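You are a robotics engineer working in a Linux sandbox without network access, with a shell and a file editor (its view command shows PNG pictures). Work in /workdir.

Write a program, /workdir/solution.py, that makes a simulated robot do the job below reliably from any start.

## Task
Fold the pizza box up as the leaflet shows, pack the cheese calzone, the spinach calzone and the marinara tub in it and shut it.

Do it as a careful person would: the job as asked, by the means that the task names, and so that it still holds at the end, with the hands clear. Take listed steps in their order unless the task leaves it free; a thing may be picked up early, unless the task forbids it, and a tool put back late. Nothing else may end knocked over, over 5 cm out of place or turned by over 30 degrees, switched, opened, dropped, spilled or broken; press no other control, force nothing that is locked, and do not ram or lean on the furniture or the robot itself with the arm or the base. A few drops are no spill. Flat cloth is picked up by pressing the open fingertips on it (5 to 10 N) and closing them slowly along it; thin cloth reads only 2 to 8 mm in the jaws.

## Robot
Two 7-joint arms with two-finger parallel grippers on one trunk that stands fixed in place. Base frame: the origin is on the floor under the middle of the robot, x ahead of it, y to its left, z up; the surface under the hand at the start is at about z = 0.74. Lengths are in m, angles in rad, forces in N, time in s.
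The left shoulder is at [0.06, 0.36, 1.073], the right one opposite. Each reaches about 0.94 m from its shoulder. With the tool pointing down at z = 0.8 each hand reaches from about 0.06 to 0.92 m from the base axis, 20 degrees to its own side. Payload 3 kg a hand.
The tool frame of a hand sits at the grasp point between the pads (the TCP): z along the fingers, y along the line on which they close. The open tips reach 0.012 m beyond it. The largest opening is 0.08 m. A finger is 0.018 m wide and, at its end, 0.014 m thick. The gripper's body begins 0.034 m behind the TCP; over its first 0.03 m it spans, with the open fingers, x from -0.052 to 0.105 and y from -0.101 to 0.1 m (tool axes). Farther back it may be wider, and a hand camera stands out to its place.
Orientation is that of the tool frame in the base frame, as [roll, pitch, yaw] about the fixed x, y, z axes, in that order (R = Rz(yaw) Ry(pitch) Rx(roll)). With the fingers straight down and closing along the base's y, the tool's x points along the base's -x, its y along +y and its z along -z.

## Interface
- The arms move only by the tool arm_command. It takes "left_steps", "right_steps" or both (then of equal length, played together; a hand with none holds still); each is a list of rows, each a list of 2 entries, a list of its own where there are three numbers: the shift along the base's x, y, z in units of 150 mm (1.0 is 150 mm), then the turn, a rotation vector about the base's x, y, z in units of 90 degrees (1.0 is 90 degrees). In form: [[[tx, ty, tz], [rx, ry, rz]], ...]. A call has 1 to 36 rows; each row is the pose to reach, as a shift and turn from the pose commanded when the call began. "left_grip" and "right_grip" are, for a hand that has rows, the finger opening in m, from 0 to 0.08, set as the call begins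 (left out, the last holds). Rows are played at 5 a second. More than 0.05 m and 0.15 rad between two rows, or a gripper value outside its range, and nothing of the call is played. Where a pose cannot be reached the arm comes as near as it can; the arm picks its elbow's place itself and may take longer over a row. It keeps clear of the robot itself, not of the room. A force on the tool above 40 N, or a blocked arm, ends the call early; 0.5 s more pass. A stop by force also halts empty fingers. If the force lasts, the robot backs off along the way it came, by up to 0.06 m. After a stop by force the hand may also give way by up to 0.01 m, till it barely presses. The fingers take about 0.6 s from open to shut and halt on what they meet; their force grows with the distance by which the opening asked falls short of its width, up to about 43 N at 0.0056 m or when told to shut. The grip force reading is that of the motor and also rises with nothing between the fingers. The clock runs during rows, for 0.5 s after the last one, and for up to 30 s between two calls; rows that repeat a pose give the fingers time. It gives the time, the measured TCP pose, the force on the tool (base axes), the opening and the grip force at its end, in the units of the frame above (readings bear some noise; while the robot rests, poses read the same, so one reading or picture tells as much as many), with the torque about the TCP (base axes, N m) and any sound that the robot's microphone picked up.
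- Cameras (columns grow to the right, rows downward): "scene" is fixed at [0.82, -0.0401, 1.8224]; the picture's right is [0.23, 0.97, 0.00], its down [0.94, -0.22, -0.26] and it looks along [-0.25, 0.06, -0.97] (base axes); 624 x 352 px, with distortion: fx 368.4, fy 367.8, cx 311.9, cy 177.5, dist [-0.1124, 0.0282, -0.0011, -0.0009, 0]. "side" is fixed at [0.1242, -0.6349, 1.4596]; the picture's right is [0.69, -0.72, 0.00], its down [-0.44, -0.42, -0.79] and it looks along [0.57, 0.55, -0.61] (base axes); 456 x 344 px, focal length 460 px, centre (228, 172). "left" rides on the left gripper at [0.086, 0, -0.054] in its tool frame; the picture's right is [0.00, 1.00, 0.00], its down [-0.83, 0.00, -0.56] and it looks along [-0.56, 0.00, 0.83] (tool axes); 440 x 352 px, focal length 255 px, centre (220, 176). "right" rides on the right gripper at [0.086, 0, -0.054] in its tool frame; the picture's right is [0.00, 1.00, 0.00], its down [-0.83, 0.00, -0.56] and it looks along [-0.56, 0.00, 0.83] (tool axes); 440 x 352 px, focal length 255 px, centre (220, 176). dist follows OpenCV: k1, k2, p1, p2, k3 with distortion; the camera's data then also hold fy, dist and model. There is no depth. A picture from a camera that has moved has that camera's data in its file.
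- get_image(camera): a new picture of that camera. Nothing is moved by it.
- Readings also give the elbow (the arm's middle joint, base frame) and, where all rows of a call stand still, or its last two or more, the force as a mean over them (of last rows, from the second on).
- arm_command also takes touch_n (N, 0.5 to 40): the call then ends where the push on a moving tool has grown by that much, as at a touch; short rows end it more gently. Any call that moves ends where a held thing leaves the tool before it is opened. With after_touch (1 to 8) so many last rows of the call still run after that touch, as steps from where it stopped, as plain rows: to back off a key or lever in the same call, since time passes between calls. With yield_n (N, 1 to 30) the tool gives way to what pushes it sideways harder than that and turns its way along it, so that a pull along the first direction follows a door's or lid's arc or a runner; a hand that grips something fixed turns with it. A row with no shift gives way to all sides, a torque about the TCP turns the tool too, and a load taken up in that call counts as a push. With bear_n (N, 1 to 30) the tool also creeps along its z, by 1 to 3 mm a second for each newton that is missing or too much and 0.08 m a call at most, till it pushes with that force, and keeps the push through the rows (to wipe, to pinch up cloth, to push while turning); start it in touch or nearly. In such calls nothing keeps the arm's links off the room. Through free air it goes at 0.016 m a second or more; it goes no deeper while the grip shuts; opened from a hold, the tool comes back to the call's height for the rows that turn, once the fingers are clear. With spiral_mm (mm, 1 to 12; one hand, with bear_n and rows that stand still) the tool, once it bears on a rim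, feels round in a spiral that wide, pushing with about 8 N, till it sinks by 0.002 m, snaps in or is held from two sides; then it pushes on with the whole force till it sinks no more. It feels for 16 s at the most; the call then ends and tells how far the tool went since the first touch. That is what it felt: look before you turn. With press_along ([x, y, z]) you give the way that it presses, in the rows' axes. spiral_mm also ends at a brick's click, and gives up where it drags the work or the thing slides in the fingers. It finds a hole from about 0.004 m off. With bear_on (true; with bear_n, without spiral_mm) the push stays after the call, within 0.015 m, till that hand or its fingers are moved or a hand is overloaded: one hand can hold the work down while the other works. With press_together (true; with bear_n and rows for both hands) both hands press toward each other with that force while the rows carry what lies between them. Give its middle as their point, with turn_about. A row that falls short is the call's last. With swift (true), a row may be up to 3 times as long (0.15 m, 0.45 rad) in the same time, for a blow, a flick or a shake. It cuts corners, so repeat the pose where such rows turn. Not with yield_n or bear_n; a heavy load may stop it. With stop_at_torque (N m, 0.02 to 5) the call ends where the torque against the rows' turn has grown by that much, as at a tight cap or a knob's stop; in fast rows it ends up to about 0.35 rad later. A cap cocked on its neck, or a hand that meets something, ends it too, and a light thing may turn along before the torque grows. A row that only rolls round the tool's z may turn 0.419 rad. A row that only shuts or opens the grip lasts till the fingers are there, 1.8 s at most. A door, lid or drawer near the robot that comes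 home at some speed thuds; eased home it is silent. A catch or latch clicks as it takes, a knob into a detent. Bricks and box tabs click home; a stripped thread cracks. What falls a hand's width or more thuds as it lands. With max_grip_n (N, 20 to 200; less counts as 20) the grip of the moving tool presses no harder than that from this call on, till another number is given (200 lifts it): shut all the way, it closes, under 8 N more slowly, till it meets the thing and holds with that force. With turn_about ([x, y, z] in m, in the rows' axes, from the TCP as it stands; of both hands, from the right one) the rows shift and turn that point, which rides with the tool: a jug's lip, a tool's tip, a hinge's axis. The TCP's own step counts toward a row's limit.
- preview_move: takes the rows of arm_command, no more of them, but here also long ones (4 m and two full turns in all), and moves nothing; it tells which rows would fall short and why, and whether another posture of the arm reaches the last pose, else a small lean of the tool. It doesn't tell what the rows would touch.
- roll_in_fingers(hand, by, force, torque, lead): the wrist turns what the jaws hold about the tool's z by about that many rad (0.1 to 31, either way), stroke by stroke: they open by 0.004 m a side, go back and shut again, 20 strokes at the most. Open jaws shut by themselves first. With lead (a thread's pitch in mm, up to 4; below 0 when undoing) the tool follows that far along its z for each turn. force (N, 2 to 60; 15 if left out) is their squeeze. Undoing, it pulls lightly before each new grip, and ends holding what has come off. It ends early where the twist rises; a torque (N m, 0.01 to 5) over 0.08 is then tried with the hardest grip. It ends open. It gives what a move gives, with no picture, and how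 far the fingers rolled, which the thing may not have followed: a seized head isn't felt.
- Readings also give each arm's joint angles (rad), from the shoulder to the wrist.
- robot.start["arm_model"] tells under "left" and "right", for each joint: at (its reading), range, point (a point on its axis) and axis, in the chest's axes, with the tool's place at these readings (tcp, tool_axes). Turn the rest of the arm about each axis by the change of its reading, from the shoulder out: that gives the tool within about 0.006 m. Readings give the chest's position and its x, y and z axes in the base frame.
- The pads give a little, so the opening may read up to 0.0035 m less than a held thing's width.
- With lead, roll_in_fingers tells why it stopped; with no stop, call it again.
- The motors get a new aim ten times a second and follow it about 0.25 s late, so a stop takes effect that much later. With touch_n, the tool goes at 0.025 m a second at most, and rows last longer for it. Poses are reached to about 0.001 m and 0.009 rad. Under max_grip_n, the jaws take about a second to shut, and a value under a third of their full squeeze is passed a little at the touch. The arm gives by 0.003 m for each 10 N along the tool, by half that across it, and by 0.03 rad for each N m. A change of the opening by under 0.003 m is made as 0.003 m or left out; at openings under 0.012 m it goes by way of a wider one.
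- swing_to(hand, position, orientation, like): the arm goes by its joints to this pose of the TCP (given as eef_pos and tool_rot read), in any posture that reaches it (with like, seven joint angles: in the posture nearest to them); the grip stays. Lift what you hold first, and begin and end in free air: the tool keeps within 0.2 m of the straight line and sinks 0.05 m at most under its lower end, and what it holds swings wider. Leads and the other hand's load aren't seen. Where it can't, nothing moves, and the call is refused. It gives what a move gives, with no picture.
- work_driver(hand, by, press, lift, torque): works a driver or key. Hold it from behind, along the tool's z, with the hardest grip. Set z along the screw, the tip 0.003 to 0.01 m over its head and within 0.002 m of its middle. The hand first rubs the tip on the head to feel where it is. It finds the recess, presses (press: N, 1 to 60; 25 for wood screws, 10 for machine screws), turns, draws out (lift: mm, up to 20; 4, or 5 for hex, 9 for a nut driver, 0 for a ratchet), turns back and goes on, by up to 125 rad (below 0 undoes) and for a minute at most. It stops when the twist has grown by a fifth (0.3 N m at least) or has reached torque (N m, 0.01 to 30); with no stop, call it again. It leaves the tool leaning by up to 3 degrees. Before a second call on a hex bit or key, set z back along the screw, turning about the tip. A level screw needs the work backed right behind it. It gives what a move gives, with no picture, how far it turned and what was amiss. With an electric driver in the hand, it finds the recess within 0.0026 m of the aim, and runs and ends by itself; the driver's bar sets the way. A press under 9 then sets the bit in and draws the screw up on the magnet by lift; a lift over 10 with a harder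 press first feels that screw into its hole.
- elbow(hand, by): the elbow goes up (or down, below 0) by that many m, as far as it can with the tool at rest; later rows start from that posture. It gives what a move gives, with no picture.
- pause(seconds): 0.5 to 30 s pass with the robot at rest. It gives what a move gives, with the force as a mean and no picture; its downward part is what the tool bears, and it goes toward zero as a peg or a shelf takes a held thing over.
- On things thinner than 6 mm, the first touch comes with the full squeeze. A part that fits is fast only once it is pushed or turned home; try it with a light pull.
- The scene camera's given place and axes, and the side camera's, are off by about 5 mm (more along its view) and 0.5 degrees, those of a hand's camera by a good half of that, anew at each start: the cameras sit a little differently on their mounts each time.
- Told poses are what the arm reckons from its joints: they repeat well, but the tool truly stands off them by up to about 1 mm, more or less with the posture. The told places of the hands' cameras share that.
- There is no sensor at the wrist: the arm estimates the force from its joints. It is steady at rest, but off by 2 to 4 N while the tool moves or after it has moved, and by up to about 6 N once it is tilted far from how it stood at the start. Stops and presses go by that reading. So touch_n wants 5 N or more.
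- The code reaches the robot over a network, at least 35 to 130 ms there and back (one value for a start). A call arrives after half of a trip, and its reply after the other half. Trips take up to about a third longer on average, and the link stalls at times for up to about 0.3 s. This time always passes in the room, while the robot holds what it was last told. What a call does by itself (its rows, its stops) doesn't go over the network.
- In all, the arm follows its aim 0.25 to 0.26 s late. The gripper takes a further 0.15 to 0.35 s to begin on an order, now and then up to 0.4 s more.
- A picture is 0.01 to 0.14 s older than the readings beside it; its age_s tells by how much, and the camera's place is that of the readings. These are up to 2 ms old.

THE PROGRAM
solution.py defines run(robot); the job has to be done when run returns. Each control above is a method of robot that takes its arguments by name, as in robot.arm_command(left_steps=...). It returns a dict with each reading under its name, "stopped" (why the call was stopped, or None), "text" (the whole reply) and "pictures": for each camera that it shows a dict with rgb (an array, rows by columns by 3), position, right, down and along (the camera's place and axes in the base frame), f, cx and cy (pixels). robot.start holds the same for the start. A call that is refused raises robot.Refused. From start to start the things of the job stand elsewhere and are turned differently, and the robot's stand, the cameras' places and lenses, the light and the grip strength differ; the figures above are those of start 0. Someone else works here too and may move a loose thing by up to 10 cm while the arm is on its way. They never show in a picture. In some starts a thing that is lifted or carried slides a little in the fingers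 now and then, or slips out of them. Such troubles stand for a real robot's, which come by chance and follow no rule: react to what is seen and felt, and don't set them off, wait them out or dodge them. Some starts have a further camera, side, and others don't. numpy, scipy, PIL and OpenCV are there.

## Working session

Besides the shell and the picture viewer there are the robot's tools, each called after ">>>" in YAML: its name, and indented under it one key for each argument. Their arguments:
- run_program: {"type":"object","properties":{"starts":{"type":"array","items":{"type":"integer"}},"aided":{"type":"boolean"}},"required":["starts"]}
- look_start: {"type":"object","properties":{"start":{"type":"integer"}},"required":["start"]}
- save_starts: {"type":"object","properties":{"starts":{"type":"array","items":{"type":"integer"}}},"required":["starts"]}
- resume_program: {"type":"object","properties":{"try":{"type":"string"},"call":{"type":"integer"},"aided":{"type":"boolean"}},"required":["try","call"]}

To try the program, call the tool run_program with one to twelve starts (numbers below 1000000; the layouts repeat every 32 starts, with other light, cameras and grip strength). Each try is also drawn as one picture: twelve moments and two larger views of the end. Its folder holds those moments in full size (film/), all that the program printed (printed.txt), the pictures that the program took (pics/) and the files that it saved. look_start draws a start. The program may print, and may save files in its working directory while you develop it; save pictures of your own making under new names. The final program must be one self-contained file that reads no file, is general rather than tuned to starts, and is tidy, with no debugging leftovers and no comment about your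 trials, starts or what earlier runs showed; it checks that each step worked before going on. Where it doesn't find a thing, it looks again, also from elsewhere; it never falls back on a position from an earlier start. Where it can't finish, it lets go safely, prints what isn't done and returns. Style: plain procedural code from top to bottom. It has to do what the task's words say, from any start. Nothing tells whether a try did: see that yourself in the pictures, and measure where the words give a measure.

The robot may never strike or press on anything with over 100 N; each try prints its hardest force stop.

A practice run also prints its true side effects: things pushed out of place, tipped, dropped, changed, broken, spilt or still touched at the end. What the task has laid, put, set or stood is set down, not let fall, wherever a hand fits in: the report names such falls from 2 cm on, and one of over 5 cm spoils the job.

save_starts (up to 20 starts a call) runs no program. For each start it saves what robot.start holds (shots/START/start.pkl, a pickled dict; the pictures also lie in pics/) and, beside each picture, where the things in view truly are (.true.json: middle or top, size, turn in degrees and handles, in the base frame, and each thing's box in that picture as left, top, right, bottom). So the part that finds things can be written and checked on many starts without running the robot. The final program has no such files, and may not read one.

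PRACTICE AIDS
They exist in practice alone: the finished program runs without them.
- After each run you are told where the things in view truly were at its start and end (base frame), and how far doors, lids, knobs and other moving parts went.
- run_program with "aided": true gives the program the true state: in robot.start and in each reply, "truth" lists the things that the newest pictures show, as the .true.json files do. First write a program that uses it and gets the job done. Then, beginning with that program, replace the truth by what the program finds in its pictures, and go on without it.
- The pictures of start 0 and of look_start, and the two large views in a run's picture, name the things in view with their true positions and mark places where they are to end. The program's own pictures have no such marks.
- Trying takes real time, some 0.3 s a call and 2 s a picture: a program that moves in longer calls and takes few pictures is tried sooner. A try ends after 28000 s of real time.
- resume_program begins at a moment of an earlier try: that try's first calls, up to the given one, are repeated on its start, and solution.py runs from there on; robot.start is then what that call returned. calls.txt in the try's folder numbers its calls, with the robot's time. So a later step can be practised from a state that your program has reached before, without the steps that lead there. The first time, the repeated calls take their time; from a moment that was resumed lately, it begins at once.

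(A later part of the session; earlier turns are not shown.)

>>> run_program:
  starts: [100,101,102,103,104,105]

```text
start 100: the program ran to its end; ended at 1505 s after 644 calls; force stops 0; side effects: none; picture: runs/076_start100/film.png
truly, at the start (base frame, m): pizza box middle [0.663, -0.267, 0.741], turned -179.0 degrees; cheese calzone middle [0.562, 0.032, 0.753], turned -114.0 degrees; pizza box inside top [0.663, -0.269, 0.743], turned -179.0 degrees; spinach calzone middle [0.83, -0.037, 0.753], turned -108.0 degrees; marinara tub middle [0.81, 0.086, 0.754], turned -44.0 degrees; pizza box right side middle [0.545, -0.27, 0.741], turned to 0.0 degrees (shut 90.0, open 0.0); pizza box right back ear middle [0.548, -0.392, 0.741], turned to 0.0 degrees (shut 90.0, open 0.0); pizza box back wall middle [0.666, -0.39, 0.741], turned to -0.0 degrees (shut 90.0, open 0.0); pizza box right front ear middle [0.542, -0.147, 0.741], turned to -0.0 degrees (shut 90.0, open 0.0); pizza box inner wall middle [0.658, -0.084, 0.741], turned to -0.0 degrees (shut 90.0, open 0.0); pizza box right lid wing middle [0.561, -0.514, 0.741], turned to 0.0 degrees (shut 90.0, open 0.0); pizza box wall top middle [0.659, -0.114, 0.741], turned to -0.0 degrees (shut 90.0, open 0.0); pizza box front wall middle [0.66, -0.144, 0.741], turned to -0.0 degrees (shut 90.0, open 0.0); pizza box lid middle [0.669, -0.508, 0.741], turned to 0.0 degrees (shut 90.0, open 0.0); pizza box left side middle [0.781, -0.264, 0.741], turned to 0.0 degrees (shut 90.0, open 0.0); pizza box left back ear middle [0.784, -0.386, 0.741], turned to 0.0 degrees (shut 90.0, open 0.0)
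truly, at the end (base frame, m): pizza box middle [0.611, 0.001, 0.741], turned 89.0 degrees; cheese calzone middle [0.587, 0.036, 0.756], turned 178.0 degrees; pizza box inside top [0.61, 0.001, 0.743], turned 89.0 degrees; spinach calzone middle [0.586, -0.035, 0.756], turned -2.0 degrees
truly, parts that move: pizza box right side turns from 90 (shut) to 0 (open) degrees: 0 at the start, 0 to 103.7 on the way, 89.4 at the end; pizza box right back ear turns from 90 (shut) to 0 (open) degrees: 0 at the start, 0 to 126.6 on the way, 89.9 at the end; pizza box back wall turns from 90 (shut) to 0 (open) degrees: -0 at the start, -1.1 to 90.5 on the way, 90.3 at the end; pizza box right front ear turns from 90 (shut) to 0 (open) degrees: -0 at the start, -0.9 to 107.4 on the way, 89.6 at the end; pizza box inner wall turns from 90 (shut) to 0 (open) degrees: -0 at the start, -0 to 111 on the way, 89 at the end; pizza box right lid wing turns from 90 (shut) to 0 (open) degrees: 0 at the start, 0 to 114.7 on the way, 88 at the end; pizza box wall top turns from 90 (shut) to 0 (open) degrees: -0 at the start, -0 to 98.2 on the way, 90.3 at the end; pizza box front wall turns from 90 (shut) to 0 (open) degrees: -0 at the start, -0 to 99 on the way, 89.5 at the end
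The box is folded, packed and shut.

start 101: the program ran to its end; ended at 1517 s after 647 calls; force stops 0; side effects: none; picture: runs/076_start101/film.png
truly, at the start (base frame, m): pizza box middle [0.7, -0.108, 0.741], turned -174.0 degrees; cheese calzone middle [0.584, 0.291, 0.753], turned 74.0 degrees; pizza box inside top [0.7, -0.109, 0.743], turned -174.0 degrees; spinach calzone middle [0.676, 0.149, 0.753], turned 14.0 degrees; marinara tub middle [0.856, 0.168, 0.754], turned -2.0 degrees; pizza box right back ear middle [0.596, -0.242, 0.741], turned to 0.0 degrees (shut 90.0, open 0.0); pizza box back wall middle [0.713, -0.23, 0.741], turned to -0.0 degrees (shut 90.0, open 0.0); pizza box right side middle [0.583, -0.12, 0.741], turned to 0.0 degrees (shut 90.0, open 0.0); pizza box right lid wing middle [0.619, -0.363, 0.741], turned to 0.0 degrees (shut 90.0, open 0.0); pizza box lid middle [0.726, -0.348, 0.741], turned to 0.0 degrees (shut 90.0, open 0.0); pizza box inner wall middle [0.68, 0.074, 0.741], turned to -0.0 degrees (shut 90.0, open 0.0); pizza box wall top middle [0.684, 0.045, 0.741], turned to -0.0 degrees (shut 90.0, open 0.0); pizza box left back ear middle [0.831, -0.217, 0.741], turned to 0.0 degrees (shut 90.0, open 0.0); pizza box right front ear middle [0.57, 0.001, 0.741], turned to -0.0 degrees (shut 90.0, open 0.0); pizza box front wall middle [0.687, 0.015, 0.741], turned to -0.0 degrees (shut 90.0, open 0.0); pizza box left side middle [0.818, -0.095, 0.741], turned to 0.0 degrees (shut 90.0, open 0.0)
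truly, at the end (base frame, m): pizza box middle [0.611, -0.001, 0.741], turned 91.0 degrees; cheese calzone middle [0.585, 0.034, 0.756], turned -179.0 degrees; pizza box inside top [0.609, -0.001, 0.743], turned 91.0 degrees; spinach calzone middle [0.586, -0.037, 0.756], turned 0.0 degrees; marinara tub middle [0.662, -0.001, 0.757], turned -1.0 degrees
truly, parts that move: pizza box right back ear turns from 90 (shut) to 0 (open) degrees: 0 at the start, 0 to 123.4 on the way, 89.7 at the end; pizza box back wall turns from 90 (shut) to 0 (open) degrees: -0 at the start, -1 to 90.5 on the way, 90.1 at the end; pizza box right side turns from 90 (shut) to 0 (open) degrees: 0 at the start, 0 to 104 on the way, 89.5 at the end; pizza box right lid wing turns from 90 (shut) to 0 (open) degrees: 0 at the start, 0 to 114.7 on the way, 88 at the end; pizza box lid turns from 90 (shut) to 0 (open) degrees: 0 at the start, -1.5 to 92 on the way, 92 at the end; pizza box inner wall turns from 90 (shut) to 0 (open) degrees: -0 at the start, -0 to 110.6 on the way, 89 at the end; pizza box wall top turns from 90 (shut) to 0 (open) degrees: -0 at the start, -0 to 98.2 on the way, 90.3 at the end; pizza box left back ear turns from 90 (shut) to 0 (open) degrees: 0 at the start, 0 to 127.3 on the way, 89.7 at the end
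The box is folded, packed and shut.

start 102: the program ran to its end; ended at 1509 s after 615 calls; force stops 0; side effects: none; picture: runs/076_start102/film.png
truly, at the start (base frame, m): pizza box middle [0.636, -0.235, 0.741], turned -173.0 degrees; cheese calzone middle [0.504, 0.034, 0.753], turned -98.0 degrees; pizza box inside top [0.636, -0.237, 0.743], turned -173.0 degrees; spinach calzone middle [0.68, 0.045, 0.753], turned 29.0 degrees; marinara tub middle [0.72, 0.232, 0.754], turned 127.0 degrees; pizza box right side middle [0.519, -0.25, 0.741], turned to 0.0 degrees (shut 90.0, open 0.0); pizza box front wall middle [0.621, -0.113, 0.741], turned to -0.0 degrees (shut 90.0, open 0.0); pizza box right front ear middle [0.504, -0.128, 0.741], turned to -0.0 degrees (shut 90.0, open 0.0); pizza box back wall middle [0.651, -0.358, 0.741], turned to -0.0 degrees (shut 90.0, open 0.0); pizza box right back ear middle [0.534, -0.371, 0.741], turned to 0.0 degrees (shut 90.0, open 0.0); pizza box wall top middle [0.617, -0.083, 0.741], turned to -0.0 degrees (shut 90.0, open 0.0); pizza box left side middle [0.753, -0.221, 0.741], turned to 0.0 degrees (shut 90.0, open 0.0); pizza box inner wall middle [0.614, -0.054, 0.741], turned to -0.0 degrees (shut 90.0, open 0.0); pizza box left front ear middle [0.738, -0.099, 0.741], turned to -0.0 degrees (shut 90.0, open 0.0); pizza box left back ear middle [0.768, -0.342, 0.741], turned to 0.0 degrees (shut 90.0, open 0.0); box leaflet middle [0.893, -0.18, 0.873], turned -89.0 degrees
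truly, at the end (base frame, m): pizza box middle [0.606, -0.001, 0.741], turned 90.0 degrees; cheese calzone middle [0.58, -0.037, 0.756], turned 1.0 degrees; pizza box inside top [0.604, -0.001, 0.743], turned 90.0 degrees; spinach calzone middle [0.581, 0.035, 0.756], turned 179.0 degrees; marinara tub middle [0.659, 0.0, 0.757], turned 127.0 degrees
truly, parts that move: pizza box right side turns from 90 (shut) to 0 (open) degrees: 0 at the start, 0 to 103.6 on the way, 89.5 at the end; pizza box front wall turns from 90 (shut) to 0 (open) degrees: -0 at the start, -0 to 99.8 on the way, 89.5 at the end; pizza box right front ear turns from 90 (shut) to 0 (open) degrees: -0 at the start, -0.1 to 108.1 on the way, 89.6 at the end; pizza box back wall turns from 90 (shut) to 0 (open) degrees: -0 at the start, -1.1 to 90.5 on the way, 89.5 at the end; pizza box right back ear turns from 90 (shut) to 0 (open) degrees: 0 at the start, -0.5 to 122.1 on the way, 89.6 at the end; pizza box wall top turns from 90 (shut) to 0 (open) degrees: -0 at the start, -0 to 98.2 on the way, 89.6 at the end; pizza box left side turns from 90 (shut) to 0 (open) degrees: 0 at the start, 0 to 102.5 on the way, 89.5 at the end; pizza box inner wall turns from 90 (shut) to 0 (open) degrees: -0 at the start, -0 to 111.7 on the way, 89.6 at the end
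The box is folded, packed and shut.

start 103: the program ran to its end; ended at 1582 s after 695 calls; force stops 1, the hardest at 40 N; side effects: none; picture: runs/076_start103/film.png
truly, at the start (base frame, m): pizza box middle [0.619, -0.188, 0.741], turned -159.0 degrees; cheese calzone middle [0.552, 0.143, 0.753], turned -21.0 degrees; pizza box inside top [0.62, -0.189, 0.743], turned -159.0 degrees; spinach calzone middle [0.533, 0.038, 0.753], turned 169.0 degrees; marinara tub middle [0.733, 0.069, 0.754], turned 145.0 degrees; pizza box right back ear middle [0.552, -0.344, 0.741], turned to 0.0 degrees (shut 90.0, open 0.0); pizza box back wall middle [0.663, -0.303, 0.741], turned to -0.0 degrees (shut 90.0, open 0.0); pizza box right side middle [0.509, -0.23, 0.741], turned to 0.0 degrees (shut 90.0, open 0.0); pizza box right lid wing middle [0.605, -0.455, 0.741], turned to 0.0 degrees (shut 90.0, open 0.0); pizza box lid middle [0.705, -0.413, 0.741], turned to 0.0 degrees (shut 90.0, open 0.0); pizza box left back ear middle [0.773, -0.26, 0.741], turned to 0.0 degrees (shut 90.0, open 0.0); pizza box inner wall middle [0.554, -0.017, 0.742], turned to -0.0 degrees (shut 90.0, open 0.0); pizza box left side middle [0.73, -0.146, 0.741], turned to 0.0 degrees (shut 90.0, open 0.0); pizza box right front ear middle [0.465, -0.115, 0.742], turned to 0.0 degrees (shut 90.0, open 0.0); pizza box left front ear middle [0.686, -0.031, 0.741], turned to -0.0 degrees (shut 90.0, open 0.0); pizza box left lid wing middle [0.807, -0.378, 0.741], turned to -0.0 degrees (shut 90.0, open 0.0)
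truly, at the end (base frame, m): pizza box middle [0.608, -0.001, 0.741], turned 90.0 degrees; cheese calzone middle [0.578, 0.034, 0.756], turned 179.0 degrees; pizza box inside top [0.607, -0.001, 0.743], turned 90.0 degrees; spinach calzone middle [0.58, -0.038, 0.756], turned 0.0 degrees; marinara tub middle [0.66, -0.002, 0.757], turned 146.0 degrees
truly, parts that move: pizza box right back ear turns from 90 (shut) to 0 (open) degrees: 0 at the start, 0 to 123.5 on the way, 89.7 at the end; pizza box back wall turns from 90 (shut) to 0 (open) degrees: -0 at the start, -0.7 to 90.5 on the way, 90.2 at the end; pizza box right side turns from 90 (shut) to 0 (open) degrees: 0 at the start, 0 to 103.4 on the way, 89.5 at the end; pizza box right lid wing turns from 90 (shut) to 0 (open) degrees: 0 at the start, 0 to 114.4 on the way, 88 at the end; pizza box lid turns from 90 (shut) to 0 (open) degrees: 0 at the start, -1.5 to 91.9 on the way, 91.9 at the end; pizza box left back ear turns from 90 (shut) to 0 (open) degrees: 0 at the start, -0.3 to 127 on the way, 89.7 at the end; pizza box inner wall turns from 90 (shut) to 0 (open) degrees: -0 at the start, -0 to 111 on the way, 89.3 at the end; pizza box left side turns from 90 (shut) to 0 (open) degrees: 0 at the start, 0 to 102.1 on the way, 89.5 at the end
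Setback: the calzone is no longer where it was
The box is folded, packed and shut.

start 104: the program ran to its end; ended at 1564 s after 664 calls; force stops 1, the hardest at 40 N; side effects: none; picture: runs/076_start104/film.png
truly, at the start (base frame, m): pizza box middle [0.633, -0.242, 0.741], turned -169.0 degrees; cheese calzone middle [0.549, 0.212, 0.753], turned 64.0 degrees; pizza box inside top [0.634, -0.243, 0.743], turned -169.0 degrees; spinach calzone middle [0.674, 0.046, 0.753], turned -6.0 degrees; marinara tub middle [0.687, 0.27, 0.754], turned 163.0 degrees; pizza box right side middle [0.517, -0.263, 0.741], turned to 0.0 degrees (shut 90.0, open 0.0); pizza box right back ear middle [0.54, -0.384, 0.741], turned to 0.0 degrees (shut 90.0, open 0.0); pizza box back wall middle [0.656, -0.363, 0.741], turned to -0.0 degrees (shut 90.0, open 0.0); pizza box right front ear middle [0.495, -0.143, 0.741], turned to -0.0 degrees (shut 90.0, open 0.0); pizza box front wall middle [0.611, -0.121, 0.741], turned to -0.0 degrees (shut 90.0, open 0.0); pizza box wall top middle [0.605, -0.091, 0.741], turned to -0.0 degrees (shut 90.0, open 0.0); pizza box left side middle [0.75, -0.22, 0.741], turned to 0.0 degrees (shut 90.0, open 0.0); pizza box inner wall middle [0.6, -0.062, 0.741], turned to -0.0 degrees (shut 90.0, open 0.0); pizza box left back ear middle [0.772, -0.341, 0.741], turned to 0.0 degrees (shut 90.0, open 0.0); pizza box left front ear middle [0.727, -0.1, 0.741], turned to -0.0 degrees (shut 90.0, open 0.0); pizza box right lid wing middle [0.572, -0.502, 0.741], turned to 0.0 degrees (shut 90.0, open 0.0)
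truly, at the end (base frame, m): pizza box middle [0.614, -0.004, 0.741], turned 92.0 degrees; cheese calzone middle [0.586, 0.031, 0.756], turned -179.0 degrees; pizza box inside top [0.612, -0.004, 0.743], turned 92.0 degrees; spinach calzone middle [0.589, -0.041, 0.756], turned 1.0 degrees; marinara tub middle [0.665, -0.003, 0.757], turned 165.0 degrees
truly, parts that move: pizza box right side turns from 90 (shut) to 0 (open) degrees: 0 at the start, 0 to 103.9 on the way, 89.5 at the end; pizza box right back ear turns from 90 (shut) to 0 (open) degrees: 0 at the start, 0 to 123.9 on the way, 89.6 at the end; pizza box back wall turns from 90 (shut) to 0 (open) degrees: -0 at the start, -1.2 to 90.5 on the way, 89.2 at the end; pizza box right front ear turns from 90 (shut) to 0 (open) degrees: -0 at the start, -0.4 to 107.8 on the way, 89.6 at the end; pizza box front wall turns from 90 (shut) to 0 (open) degrees: -0 at the start, -0 to 100.2 on the way, 89.5 at the end; pizza box wall top turns from 90 (shut) to 0 (open) degrees: -0 at the start, -0 to 98.3 on the way, 89.7 at the end; pizza box left side turns from 90 (shut) to 0 (open) degrees: 0 at the start, 0 to 103 on the way, 89.5 at the end; pizza box inner wall turns from 90 (shut) to 0 (open) degrees: -0 at the start, -0 to 111.7 on the way, 89.5 at the end
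The box is folded, packed and shut.

start 105: the program ran to its end; ended at 1460 s after 611 calls; force stops 0; side effects: none; picture: runs/076_start105/film.png
truly, at the start (base frame, m): pizza box middle [0.645, -0.173, 0.741], turned -176.0 degrees; cheese calzone middle [0.533, 0.114, 0.753], turned 139.0 degrees; pizza box inside top [0.645, -0.175, 0.743], turned -176.0 degrees; spinach calzone middle [0.761, 0.215, 0.753], turned 119.0 degrees; marinara tub middle [0.705, 0.102, 0.754], turned -172.0 degrees; pizza box back wall middle [0.654, -0.296, 0.741], turned to -0.0 degrees (shut 90.0, open 0.0); pizza box right side middle [0.527, -0.182, 0.741], turned to 0.0 degrees (shut 90.0, open 0.0); pizza box right back ear middle [0.536, -0.304, 0.741], turned to 0.0 degrees (shut 90.0, open 0.0); pizza box left side middle [0.762, -0.164, 0.741], turned to 0.0 degrees (shut 90.0, open 0.0); pizza box left back ear middle [0.772, -0.286, 0.741], turned to 0.0 degrees (shut 90.0, open 0.0); pizza box lid middle [0.663, -0.414, 0.741], turned to 0.0 degrees (shut 90.0, open 0.0); pizza box front wall middle [0.635, -0.05, 0.741], turned to -0.0 degrees (shut 90.0, open 0.0); pizza box right lid wing middle [0.556, -0.426, 0.741], turned to 0.0 degrees (shut 90.0, open 0.0); pizza box right front ear middle [0.518, -0.06, 0.741], turned to -0.0 degrees (shut 90.0, open 0.0); pizza box wall top middle [0.633, -0.02, 0.741], turned to -0.0 degrees (shut 90.0, open 0.0); pizza box left lid wing middle [0.771, -0.409, 0.741], turned to 0.0 degrees (shut 90.0, open 0.0)
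truly, at the end (base frame, m): pizza box middle [0.61, -0.001, 0.741], turned 90.0 degrees; cheese calzone middle [0.582, -0.038, 0.756], turned 0.0 degrees; pizza box inside top [0.608, -0.001, 0.743], turned 90.0 degrees; spinach calzone middle [0.584, 0.033, 0.756], turned -180.0 degrees; marinara tub middle [0.663, -0.001, 0.757], turned -170.0 degrees
truly, parts that move: pizza box back wall turns from 90 (shut) to 0 (open) degrees: -0 at the start, -0.6 to 90.5 on the way, 89.7 at the end; pizza box right side turns from 90 (shut) to 0 (open) degrees: 0 at the start, 0 to 103.1 on the way, 89.5 at the end; pizza box right back ear turns from 90 (shut) to 0 (open) degrees: 0 at the start, 0 to 122 on the way, 89.6 at the end; pizza box left side turns from 90 (shut) to 0 (open) degrees: 0 at the start, 0 to 102.5 on the way, 89.5 at the end; pizza box left back ear turns from 90 (shut) to 0 (open) degrees: 0 at the start, 0 to 126.8 on the way, 89.6 at the end; pizza box lid turns from 90 (shut) to 0 (open) degrees: 0 at the start, -1.6 to 92.3 on the way, 92.3 at the end; pizza box front wall turns from 90 (shut) to 0 (open) degrees: -0 at the start, -0 to 101 on the way, 89.5 at the end; pizza box right lid wing turns from 90 (shut) to 0 (open) degrees: 0 at the start, -0.1 to 115.1 on the way, 88 at the end
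The box is folded, packed and shut.
```

View /workdir/runs/076_start100/film.png

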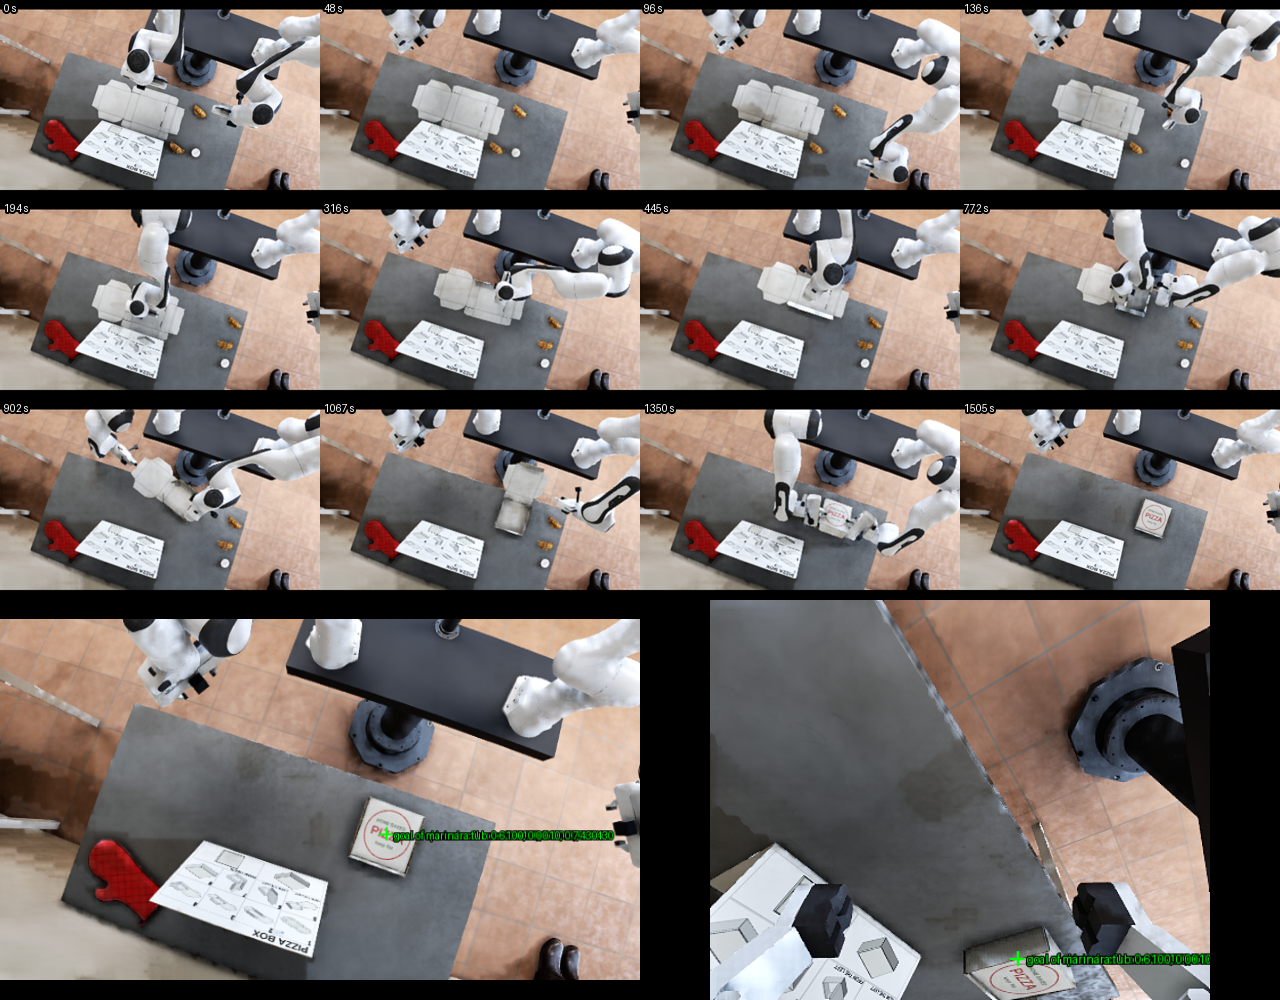

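```bash
cd /workdir; cp main.py good_076.py; ls runs/076_start100 runs/076_start100/film; ls runs/076_start100/pics | tail -20
```

```text
runs/076_start100:
calls.txt
film
film.png
pics
printed.txt
solution.py

runs/076_start100/film:
00_0s.png
01_48s.png
02_96s.png
03_136s.png
04_194s.png
05_316s.png
06_445s.png
07_772s.png
08_902s.png
09_1067s.png
10_1350s.png
11_1505s.png
588_left.json
588_left.png
621_left.json
621_left.png
624_left.json
624_left.png
628_left.json
628_left.png
648_left.json
648_left.png
651_left.json
651_left.png
668_left.json
668_left.png
671_left.json
671_left.png
697_left.json
697_left.png
700_left.json
700_left.png
```

>>> run_program:
  starts: [106,107,108,109,110,111,121,126]

```text
start 106: the program ran to its end; ended at 1573 s after 633 calls; force stops 0; side effects: none; picture: runs/077_start106/film.png
truly, at the start (base frame, m): pizza box middle [0.639, -0.196, 0.741], turned -169.0 degrees; cheese calzone middle [0.592, 0.103, 0.753], turned 25.0 degrees; pizza box inside top [0.639, -0.198, 0.743], turned -169.0 degrees; spinach calzone middle [0.868, 0.024, 0.753], turned 173.0 degrees; marinara tub middle [0.709, 0.077, 0.754], turned -139.0 degrees; pizza box right back ear middle [0.547, -0.339, 0.741], turned to 0.0 degrees (shut 90.0, open 0.0); pizza box right side middle [0.523, -0.219, 0.741], turned to 0.0 degrees (shut 90.0, open 0.0); pizza box back wall middle [0.663, -0.317, 0.741], turned to -0.0 degrees (shut 90.0, open 0.0); pizza box right lid wing middle [0.581, -0.457, 0.741], turned to 0.0 degrees (shut 90.0, open 0.0); pizza box inner wall middle [0.603, -0.017, 0.741], turned to -0.0 degrees (shut 90.0, open 0.0); pizza box lid middle [0.686, -0.432, 0.741], turned to 0.0 degrees (shut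 90.0, open 0.0); pizza box wall top middle [0.609, -0.046, 0.741], turned to -0.0 degrees (shut 90.0, open 0.0); pizza box right front ear middle [0.499, -0.099, 0.741], turned to -0.0 degrees (shut 90.0, open 0.0); pizza box front wall middle [0.615, -0.075, 0.741], turned to -0.0 degrees (shut 90.0, open 0.0); pizza box left back ear middle [0.779, -0.293, 0.741], turned to 0.0 degrees (shut 90.0, open 0.0); pizza box left front ear middle [0.73, -0.053, 0.741], turned to -0.0 degrees (shut 90.0, open 0.0)
truly, at the end (base frame, m): pizza box middle [0.612, 0.002, 0.741], turned 89.0 degrees; cheese calzone middle [0.588, 0.038, 0.756], turned 179.0 degrees; pizza box inside top [0.61, 0.002, 0.743], turned 89.0 degrees; spinach calzone middle [0.583, -0.033, 0.756], turned -1.0 degrees; marinara tub middle [0.665, 0.001, 0.757], turned -140.0 degrees
truly, parts that move: pizza box right back ear turns from 90 (shut) to 0 (open) degrees: 0 at the start, 0 to 121.8 on the way, 89.6 at the end; pizza box right side turns from 90 (shut) to 0 (open) degrees: 0 at the start, 0 to 104 on the way, 89.5 at the end; pizza box back wall turns from 90 (shut) to 0 (open) degrees: -0 at the start, -0.7 to 90.5 on the way, 89.5 at the end; pizza box right lid wing turns from 90 (shut) to 0 (open) degrees: 0 at the start, 0 to 115.5 on the way, 88 at the end; pizza box inner wall turns from 90 (shut) to 0 (open) degrees: -0 at the start, -0 to 114.6 on the way, 89.2 at the end; pizza box lid turns from 90 (shut) to 0 (open) degrees: 0 at the start, -1.6 to 92.6 on the way, 92.6 at the end; pizza box wall top turns from 90 (shut) to 0 (open) degrees: -0 at the start, -0 to 98.3 on the way, 90.1 at the end; pizza box right front ear turns from 90 (shut) to 0 (open) degrees: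 -0 at the start, -0.5 to 107.7 on the way, 89.6 at the end
The box is folded, packed and shut.

start 107: the program ran to its end; ended at 1590 s after 641 calls; force stops 3, the hardest at 40 N; side effects: none; picture: runs/077_start107/film.png
truly, at the start (base frame, m): pizza box middle [0.649, -0.285, 0.741], turned -164.0 degrees; cheese calzone middle [0.632, 0.039, 0.753], turned -85.0 degrees; pizza box inside top [0.649, -0.287, 0.743], turned -164.0 degrees; spinach calzone middle [0.614, 0.194, 0.753], turned -55.0 degrees; marinara tub middle [0.817, -0.007, 0.754], turned -151.0 degrees; pizza box right side middle [0.535, -0.318, 0.741], turned to 0.0 degrees (shut 90.0, open 0.0); pizza box back wall middle [0.683, -0.404, 0.741], turned to -0.0 degrees (shut 90.0, open 0.0); pizza box right back ear middle [0.569, -0.435, 0.741], turned to 0.0 degrees (shut 90.0, open 0.0); pizza box front wall middle [0.615, -0.167, 0.741], turned to -0.0 degrees (shut 90.0, open 0.0); pizza box right front ear middle [0.501, -0.2, 0.741], turned to -0.0 degrees (shut 90.0, open 0.0); pizza box left side middle [0.762, -0.252, 0.741], turned to 0.0 degrees (shut 90.0, open 0.0); pizza box wall top middle [0.606, -0.138, 0.741], turned to -0.0 degrees (shut 90.0, open 0.0); pizza box left back ear middle [0.796, -0.37, 0.741], turned to 0.0 degrees (shut 90.0, open 0.0); pizza box inner wall middle [0.598, -0.11, 0.741], turned to 0.0 degrees (shut 90.0, open 0.0); pizza box left front ear middle [0.728, -0.135, 0.741], turned to -0.0 degrees (shut 90.0, open 0.0); pizza box lid middle [0.715, -0.517, 0.741], turned to 0.0 degrees (shut 90.0, open 0.0)
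truly, at the end (base frame, m): pizza box middle [0.61, 0.0, 0.741], turned 90.0 degrees; cheese calzone middle [0.586, -0.037, 0.756], turned 0.0 degrees; pizza box inside top [0.609, 0.0, 0.743], turned 90.0 degrees; spinach calzone middle [0.581, 0.035, 0.756], turned 180.0 degrees; marinara tub middle [0.663, -0.001, 0.757], turned -151.0 degrees
truly, parts that move: pizza box right side turns from 90 (shut) to 0 (open) degrees: 0 at the start, 0 to 104 on the way, 89.5 at the end; pizza box back wall turns from 90 (shut) to 0 (open) degrees: -0 at the start, -0.7 to 90.4 on the way, 89.7 at the end; pizza box right back ear turns from 90 (shut) to 0 (open) degrees: 0 at the start, 0 to 123.8 on the way, 89.6 at the end; pizza box front wall turns from 90 (shut) to 0 (open) degrees: -0 at the start, -0 to 100.3 on the way, 89.5 at the end; pizza box right front ear turns from 90 (shut) to 0 (open) degrees: -0 at the start, -0.8 to 107.9 on the way, 89.6 at the end; pizza box left side turns from 90 (shut) to 0 (open) degrees: 0 at the start, 0 to 102.8 on the way, 89.5 at the end; pizza box wall top turns from 90 (shut) to 0 (open) degrees: -0 at the start, -0 to 98.3 on the way, 89.8 at the end; pizza box left back ear turns from 90 (shut) to 0 (open) degrees: 0 at the start, -0.1 to 121.8 on the way, 89.6 at the end
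The box is folded, packed and shut.

start 108: the program ran to its end; ended at 1657 s after 683 calls; force stops 1, the hardest at 40 N; side effects: none; picture: runs/077_start108/film.png
truly, at the start (base frame, m): pizza box middle [0.656, -0.137, 0.741], turned -179.0 degrees; cheese calzone middle [0.677, 0.269, 0.753], turned 35.0 degrees; pizza box inside top [0.656, -0.139, 0.743], turned -179.0 degrees; spinach calzone middle [0.685, 0.161, 0.753], turned -158.0 degrees; marinara tub middle [0.873, 0.056, 0.754], turned -173.0 degrees; pizza box right back ear middle [0.541, -0.263, 0.741], turned to 0.0 degrees (shut 90.0, open 0.0); pizza box right side middle [0.538, -0.14, 0.741], turned to 0.0 degrees (shut 90.0, open 0.0); pizza box back wall middle [0.659, -0.261, 0.741], turned to -0.0 degrees (shut 90.0, open 0.0); pizza box right lid wing middle [0.554, -0.385, 0.741], turned to 0.0 degrees (shut 90.0, open 0.0); pizza box right front ear middle [0.535, -0.018, 0.741], turned to -0.0 degrees (shut 90.0, open 0.0); pizza box lid middle [0.662, -0.379, 0.741], turned to 0.0 degrees (shut 90.0, open 0.0); pizza box front wall middle [0.653, -0.014, 0.741], turned to -0.0 degrees (shut 90.0, open 0.0); pizza box left back ear middle [0.777, -0.257, 0.741], turned to 0.0 degrees (shut 90.0, open 0.0); pizza box wall top middle [0.652, 0.016, 0.741], turned to -0.0 degrees (shut 90.0, open 0.0); pizza box left side middle [0.774, -0.135, 0.741], turned to 0.0 degrees (shut 90.0, open 0.0); pizza box inner wall middle [0.652, 0.045, 0.741], turned to -0.0 degrees (shut 90.0, open 0.0)
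truly, at the end (base frame, m): pizza box middle [0.611, -0.008, 0.741], turned 91.0 degrees; cheese calzone middle [0.583, 0.026, 0.756], turned -179.0 degrees; pizza box inside top [0.609, -0.008, 0.743], turned 91.0 degrees; spinach calzone middle [0.586, -0.046, 0.756], turned 0.0 degrees; marinara tub middle [0.662, -0.009, 0.757], turned -176.0 degrees
truly, parts that move: pizza box right back ear turns from 90 (shut) to 0 (open) degrees: 0 at the start, -0.3 to 120.8 on the way, 89.8 at the end; pizza box right side turns from 90 (shut) to 0 (open) degrees: 0 at the start, 0 to 103.3 on the way, 89.5 at the end; pizza box back wall turns from 90 (shut) to 0 (open) degrees: -0 at the start, -0.7 to 90.4 on the way, 89.8 at the end; pizza box right lid wing turns from 90 (shut) to 0 (open) degrees: 0 at the start, -0.5 to 114.2 on the way, 88 at the end; pizza box right front ear turns from 90 (shut) to 0 (open) degrees: -0 at the start, -0 to 109 on the way, 89.6 at the end; pizza box lid turns from 90 (shut) to 0 (open) degrees: 0 at the start, -1.7 to 92.3 on the way, 92.3 at the end; pizza box front wall turns from 90 (shut) to 0 (open) degrees: -0 at the start, -0 to 101.2 on the way, 89.5 at the end; pizza box left back ear turns from 90 (shut) to 0 (open) degrees: 0 at the start, -0.1 to 125.2 on the way, 89.9 at the end
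Setback: the tub is no longer where it was
Setback: the fingers met something on their way
Setback: stopped in row 7 (right hand): the force on the tool passed its limit at 40 N (the readings are from after the stop); the commanded pose is now the measured one
The box is folded, packed and shut.

start 109: the program ran to its end; ended at 1558 s after 666 calls; force stops 1, the hardest at 40 N; side effects: none; picture: runs/077_start109/film.png
truly, at the start (base frame, m): pizza box middle [0.63, -0.258, 0.741], turned -161.0 degrees; cheese calzone middle [0.583, 0.031, 0.753], turned -124.0 degrees; pizza box inside top [0.631, -0.26, 0.743], turned -161.0 degrees; spinach calzone middle [0.766, 0.072, 0.753], turned 90.0 degrees; marinara tub middle [0.687, 0.061, 0.754], turned 120.0 degrees; pizza box right side middle [0.519, -0.297, 0.741], turned to 0.0 degrees (shut 90.0, open 0.0); pizza box back wall middle [0.671, -0.375, 0.741], turned to -0.0 degrees (shut 90.0, open 0.0); pizza box right back ear middle [0.56, -0.413, 0.741], turned to 0.0 degrees (shut 90.0, open 0.0); pizza box front wall middle [0.59, -0.142, 0.741], turned to -0.0 degrees (shut 90.0, open 0.0); pizza box right front ear middle [0.478, -0.182, 0.741], turned to -0.0 degrees (shut 90.0, open 0.0); pizza box left side middle [0.742, -0.219, 0.741], turned to 0.0 degrees (shut 90.0, open 0.0); pizza box left back ear middle [0.782, -0.335, 0.741], turned to 0.0 degrees (shut 90.0, open 0.0); pizza box wall top middle [0.58, -0.114, 0.741], turned to -0.0 degrees (shut 90.0, open 0.0); pizza box inner wall middle [0.57, -0.086, 0.741], turned to -0.0 degrees (shut 90.0, open 0.0); pizza box lid middle [0.71, -0.486, 0.741], turned to 0.0 degrees (shut 90.0, open 0.0); pizza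 box right lid wing middle [0.61, -0.525, 0.741], turned to 0.0 degrees (shut 90.0, open 0.0)
truly, at the end (base frame, m): pizza box middle [0.609, 0.001, 0.741], turned 88.0 degrees; cheese calzone middle [0.586, 0.037, 0.756], turned 178.0 degrees; pizza box inside top [0.607, 0.001, 0.743], turned 88.0 degrees; spinach calzone middle [0.584, -0.036, 0.756], turned -2.0 degrees; marinara tub middle [0.659, -0.002, 0.757], turned 118.0 degrees
truly, parts that move: pizza box right side turns from 90 (shut) to 0 (open) degrees: 0 at the start, 0 to 104.3 on the way, 89.5 at the end; pizza box back wall turns from 90 (shut) to 0 (open) degrees: -0 at the start, -0.8 to 90.4 on the way, 89.1 at the end; pizza box right back ear turns from 90 (shut) to 0 (open) degrees: 0 at the start, -0.3 to 121.2 on the way, 89.6 at the end; pizza box front wall turns from 90 (shut) to 0 (open) degrees: -0 at the start, -0 to 100.2 on the way, 89.5 at the end; pizza box right front ear turns from 90 (shut) to 0 (open) degrees: -0 at the start, -0 to 108.2 on the way, 89.6 at the end; pizza box left side turns from 90 (shut) to 0 (open) degrees: 0 at the start, 0 to 103.5 on the way, 89.5 at the end; pizza box left back ear turns from 90 (shut) to 0 (open) degrees: 0 at the start, -0.6 to 126.9 on the way, 89.6 at the end; pizza box wall top turns from 90 (shut) to 0 (open) degrees: -0 at the start, -0 to 97.6 on the way, 90.7 at the end
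The box is folded, packed and shut.

start 110: the program ran to its end; ended at 1576 s after 653 calls; force stops 0; side effects: none; picture: runs/077_start110/film.png
truly, at the start (base frame, m): pizza box middle [0.707, -0.142, 0.741], turned 179.0 degrees; cheese calzone middle [0.515, 0.127, 0.753], turned -102.0 degrees; pizza box inside top [0.707, -0.144, 0.743], turned 179.0 degrees; spinach calzone middle [0.625, 0.156, 0.753], turned 86.0 degrees; marinara tub middle [0.761, 0.205, 0.754], turned -8.0 degrees; pizza box right lid wing middle [0.595, -0.385, 0.741], turned to 0.0 degrees (shut 90.0, open 0.0); pizza box right back ear middle [0.587, -0.262, 0.741], turned to 0.0 degrees (shut 90.0, open 0.0); pizza box back wall middle [0.705, -0.265, 0.741], turned to -0.0 degrees (shut 90.0, open 0.0); pizza box lid middle [0.703, -0.383, 0.741], turned to 0.0 degrees (shut 90.0, open 0.0); pizza box right side middle [0.589, -0.14, 0.741], turned to 0.0 degrees (shut 90.0, open 0.0); pizza box lid flap middle [0.7, -0.497, 0.741], turned to 0.0 degrees (shut 90.0, open 0.0); pizza box left lid wing middle [0.81, -0.389, 0.741], turned to 0.0 degrees (shut 90.0, open 0.0); pizza box left back ear middle [0.823, -0.267, 0.741], turned to 0.0 degrees (shut 90.0, open 0.0); pizza box left side middle [0.825, -0.144, 0.741], turned to 0.0 degrees (shut 90.0, open 0.0); pizza box inner wall middle [0.711, 0.04, 0.741], turned to -0.0 degrees (shut 90.0, open 0.0); pizza box right front ear middle [0.592, -0.017, 0.741], turned to -0.0 degrees (shut 90.0, open 0.0)
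truly, at the end (base frame, m): pizza box middle [0.611, 0.0, 0.741], turned 90.0 degrees; cheese calzone middle [0.586, -0.036, 0.756], turned 1.0 degrees; pizza box inside top [0.609, 0.0, 0.743], turned 90.0 degrees; spinach calzone middle [0.586, 0.036, 0.756], turned -180.0 degrees; marinara tub middle [0.663, 0.001, 0.757], turned -7.0 degrees
truly, parts that move: pizza box right lid wing turns from 90 (shut) to 0 (open) degrees: 0 at the start, -0.1 to 114.5 on the way, 88 at the end; pizza box right back ear turns from 90 (shut) to 0 (open) degrees: 0 at the start, -0.4 to 122.4 on the way, 89.6 at the end; pizza box back wall turns from 90 (shut) to 0 (open) degrees: -0 at the start, -0.7 to 90.4 on the way, 89.6 at the end; pizza box lid turns from 90 (shut) to 0 (open) degrees: 0 at the start, -1.5 to 92.5 on the way, 92.4 at the end; pizza box right side turns from 90 (shut) to 0 (open) degrees: 0 at the start, 0 to 103.8 on the way, 89.5 at the end; pizza box lid flap turns from 90 (shut) to 0 (open) degrees: 0 at the start, -2.3 to 111.2 on the way, 87.7 at the end; pizza box left lid wing turns from 90 (shut) to 0 (open) degrees: 0 at the start, 0 to 111.4 on the way, 88 at the end; pizza box left back ear turns from 90 (shut) to 0 (open) degrees: 0 at the start, 0 to 132.7 on the way, 89.6 at the end
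The box is folded, packed and shut.

start 111: the program ran to its end; ended at 1673 s after 744 calls; force stops 5, the hardest at 40 N; side effects: none; picture: runs/077_start111/film.png
truly, at the start (base frame, m): pizza box middle [0.646, -0.251, 0.741], turned -167.0 degrees; cheese calzone middle [0.664, 0.05, 0.753], turned -82.0 degrees; pizza box inside top [0.646, -0.252, 0.743], turned -167.0 degrees; spinach calzone middle [0.832, 0.129, 0.753], turned -145.0 degrees; marinara tub middle [0.853, -0.107, 0.754], turned -153.0 degrees; pizza box right back ear middle [0.559, -0.397, 0.741], turned to 0.0 degrees (shut 90.0, open 0.0); pizza box right side middle [0.531, -0.278, 0.741], turned to 0.0 degrees (shut 90.0, open 0.0); pizza box back wall middle [0.674, -0.371, 0.741], turned to -0.0 degrees (shut 90.0, open 0.0); pizza box right lid wing middle [0.597, -0.514, 0.741], turned to 0.0 degrees (shut 90.0, open 0.0); pizza box lid middle [0.702, -0.485, 0.741], turned to 0.0 degrees (shut 90.0, open 0.0); pizza box left back ear middle [0.789, -0.343, 0.741], turned to 0.0 degrees (shut 90.0, open 0.0); pizza box left side middle [0.76, -0.223, 0.741], turned to 0.0 degrees (shut 90.0, open 0.0); pizza box right front ear middle [0.502, -0.159, 0.741], turned to -0.0 degrees (shut 90.0, open 0.0); pizza box front wall middle [0.617, -0.131, 0.741], turned to -0.0 degrees (shut 90.0, open 0.0); pizza box wall top middle [0.61, -0.102, 0.741], turned to -0.0 degrees (shut 90.0, open 0.0); pizza box left lid wing middle [0.807, -0.464, 0.741], turned to 0.0 degrees (shut 90.0, open 0.0)
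truly, at the end (base frame, m): pizza box middle [0.612, -0.001, 0.741], turned 90.0 degrees; cheese calzone middle [0.585, 0.033, 0.756], turned 179.0 degrees; pizza box inside top [0.611, -0.001, 0.743], turned 90.0 degrees; spinach calzone middle [0.59, -0.038, 0.756], turned 0.0 degrees; marinara tub middle [0.665, -0.002, 0.757], turned -153.0 degrees
truly, parts that move: pizza box right back ear turns from 90 (shut) to 0 (open) degrees: 0 at the start, 0 to 128.7 on the way, 89.6 at the end; pizza box right side turns from 90 (shut) to 0 (open) degrees: 0 at the start, 0 to 103.4 on the way, 89.5 at the end; pizza box back wall turns from 90 (shut) to 0 (open) degrees: -0 at the start, -0.8 to 90.5 on the way, 89.7 at the end; pizza box right lid wing turns from 90 (shut) to 0 (open) degrees: 0 at the start, -0.1 to 114.9 on the way, 88 at the end; pizza box lid turns from 90 (shut) to 0 (open) degrees: 0 at the start, -0.7 to 92.3 on the way, 92.3 at the end; pizza box left back ear turns from 90 (shut) to 0 (open) degrees: 0 at the start, 0 to 121.4 on the way, 89.6 at the end; pizza box left side turns from 90 (shut) to 0 (open) degrees: 0 at the start, 0 to 103 on the way, 89.5 at the end; pizza box right front ear turns from 90 (shut) to 0 (open) degrees: -0 at the start, -0 to 108.2 on the way, 89.6 at the end
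The box is folded, packed and shut.

start 121: the program ran to its end; ended at 1507 s after 631 calls; force stops 0; side effects: none; picture: runs/077_start121/film.png
truly, at the start (base frame, m): pizza box middle [0.625, -0.041, 0.741], turned 157.0 degrees; cheese calzone middle [0.525, 0.211, 0.753], turned 130.0 degrees; pizza box inside top [0.624, -0.043, 0.743], turned 157.0 degrees; spinach calzone middle [0.65, 0.205, 0.753], turned 141.0 degrees; marinara tub middle [0.86, 0.181, 0.754], turned -144.0 degrees; pizza box back wall middle [0.576, -0.154, 0.741], turned to -0.0 degrees (shut 90.0, open 0.0); pizza box lid middle [0.53, -0.263, 0.741], turned to -0.0 degrees (shut 90.0, open 0.0); pizza box left back ear middle [0.685, -0.2, 0.741], turned to 0.0 degrees (shut 90.0, open 0.0); pizza box left lid wing middle [0.628, -0.309, 0.741], turned to 0.0 degrees (shut 90.0, open 0.0); pizza box right back ear middle [0.468, -0.107, 0.741], turned to 0.0 degrees (shut 90.0, open 0.0); pizza box right lid wing middle [0.429, -0.224, 0.741], turned to 0.0 degrees (shut 90.0, open 0.0); pizza box left side middle [0.734, -0.088, 0.741], turned to -0.0 degrees (shut 90.0, open 0.0); pizza box lid flap middle [0.485, -0.367, 0.741], turned to 0.0 degrees (shut 90.0, open 0.0); pizza box right side middle [0.516, 0.005, 0.741], turned to 0.0 degrees (shut 90.0, open 0.0); pizza box right front ear middle [0.565, 0.118, 0.741], turned to -0.0 degrees (shut 90.0, open 0.0); pizza box inner wall middle [0.697, 0.127, 0.741], turned to -0.0 degrees (shut 90.0, open 0.0)
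truly, at the end (base frame, m): pizza box middle [0.61, -0.002, 0.741], turned 90.0 degrees; cheese calzone middle [0.583, -0.04, 0.756], turned -1.0 degrees; pizza box inside top [0.608, -0.002, 0.743], turned 90.0 degrees; spinach calzone middle [0.584, 0.032, 0.756], turned 180.0 degrees; marinara tub middle [0.661, -0.003, 0.757], turned -144.0 degrees
truly, parts that move: pizza box back wall turns from 90 (shut) to 0 (open) degrees: -0 at the start, -1 to 90.4 on the way, 89.9 at the end; pizza box lid turns from 90 (shut) to 0 (open) degrees: -0 at the start, -1.6 to 92.2 on the way, 92.2 at the end; pizza box left back ear turns from 90 (shut) to 0 (open) degrees: 0 at the start, 0 to 124.8 on the way, 89.6 at the end; pizza box left lid wing turns from 90 (shut) to 0 (open) degrees: 0 at the start, -0.3 to 111.3 on the way, 88 at the end; pizza box right back ear turns from 90 (shut) to 0 (open) degrees: 0 at the start, 0 to 123.8 on the way, 89.6 at the end; pizza box right lid wing turns from 90 (shut) to 0 (open) degrees: 0 at the start, 0 to 115.5 on the way, 88 at the end; pizza box left side turns from 90 (shut) to 0 (open) degrees: -0 at the start, -0 to 102.7 on the way, 89.5 at the end; pizza box lid flap turns from 90 (shut) to 0 (open) degrees: 0 at the start, -2.4 to 112.1 on the way, 88 at the end
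The box is folded, packed and shut.

start 126: the program ran to its end; ended at 1564 s after 647 calls; force stops 1, the hardest at 40 N; side effects: none; picture: runs/077_start126/film.png
truly, at the start (base frame, m): pizza box middle [0.614, -0.201, 0.741], turned -158.0 degrees; cheese calzone middle [0.648, 0.076, 0.753], turned -40.0 degrees; pizza box inside top [0.615, -0.202, 0.743], turned -158.0 degrees; spinach calzone middle [0.664, 0.189, 0.753], turned 10.0 degrees; marinara tub middle [0.525, 0.118, 0.754], turned 44.0 degrees; pizza box right back ear middle [0.55, -0.358, 0.741], turned to 0.0 degrees (shut 90.0, open 0.0); pizza box right side middle [0.504, -0.244, 0.741], turned to 0.0 degrees (shut 90.0, open 0.0); pizza box back wall middle [0.66, -0.315, 0.741], turned to -0.0 degrees (shut 90.0, open 0.0); pizza box right lid wing middle [0.604, -0.468, 0.741], turned to 0.0 degrees (shut 90.0, open 0.0); pizza box right front ear middle [0.459, -0.13, 0.741], turned to -0.0 degrees (shut 90.0, open 0.0); pizza box inner wall middle [0.547, -0.031, 0.741], turned to 0.0 degrees (shut 90.0, open 0.0); pizza box lid middle [0.703, -0.425, 0.741], turned to 0.0 degrees (shut 90.0, open 0.0); pizza box front wall middle [0.569, -0.086, 0.741], turned to -0.0 degrees (shut 90.0, open 0.0); pizza box left back ear middle [0.769, -0.271, 0.741], turned to 0.0 degrees (shut 90.0, open 0.0); pizza box wall top middle [0.558, -0.058, 0.741], turned to -0.0 degrees (shut 90.0, open 0.0); pizza box left side middle [0.724, -0.157, 0.741], turned to 0.0 degrees (shut 90.0, open 0.0)
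truly, at the end (base frame, m): pizza box middle [0.607, -0.002, 0.741], turned 90.0 degrees; cheese calzone middle [0.58, 0.033, 0.756], turned 180.0 degrees; pizza box inside top [0.606, -0.002, 0.743], turned 90.0 degrees; spinach calzone middle [0.584, -0.038, 0.756], turned -1.0 degrees; marinara tub middle [0.66, -0.003, 0.757], turned 43.0 degrees
truly, parts that move: pizza box right back ear turns from 90 (shut) to 0 (open) degrees: 0 at the start, -0.2 to 126.4 on the way, 89.8 at the end; pizza box right side turns from 90 (shut) to 0 (open) degrees: 0 at the start, 0 to 103.5 on the way, 89.5 at the end; pizza box back wall turns from 90 (shut) to 0 (open) degrees: -0 at the start, -1 to 90.4 on the way, 89.6 at the end; pizza box right lid wing turns from 90 (shut) to 0 (open) degrees: 0 at the start, -0.2 to 115 on the way, 88 at the end; pizza box right front ear turns from 90 (shut) to 0 (open) degrees: -0 at the start, -0.5 to 107.4 on the way, 89.6 at the end; pizza box inner wall turns from 90 (shut) to 0 (open) degrees: 0 at the start, 0 to 110.4 on the way, 88.8 at the end; pizza box lid turns from 90 (shut) to 0 (open) degrees: 0 at the start, -1.7 to 92.4 on the way, 92.4 at the end; pizza box front wall turns from 90 (shut) to 0 (open) degrees: -0 at the start, -0 to 98.8 on the way, 89.5 at the end
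The box is folded, packed and shut.
```

```bash
cd /workdir; head -5 runs/077_start108/calls.txt | cut -c1-400; for s in 076_start103 076_start104 077_start107 077_start108 077_start109 077_start111 077_start126; do echo == $s; grep -n -i "force" runs/$s/calls.txt | cut -c1-260 | head -12; done
```

```text
1 3.2 s swing_to
2 6.0 s swing_to
3 7.1 s pause
4 7.3 s get_image
5 8.6 s swing_to
== 076_start103
== 076_start104
== 077_start107
== 077_start108
== 077_start109
== 077_start111
== 077_start126
```

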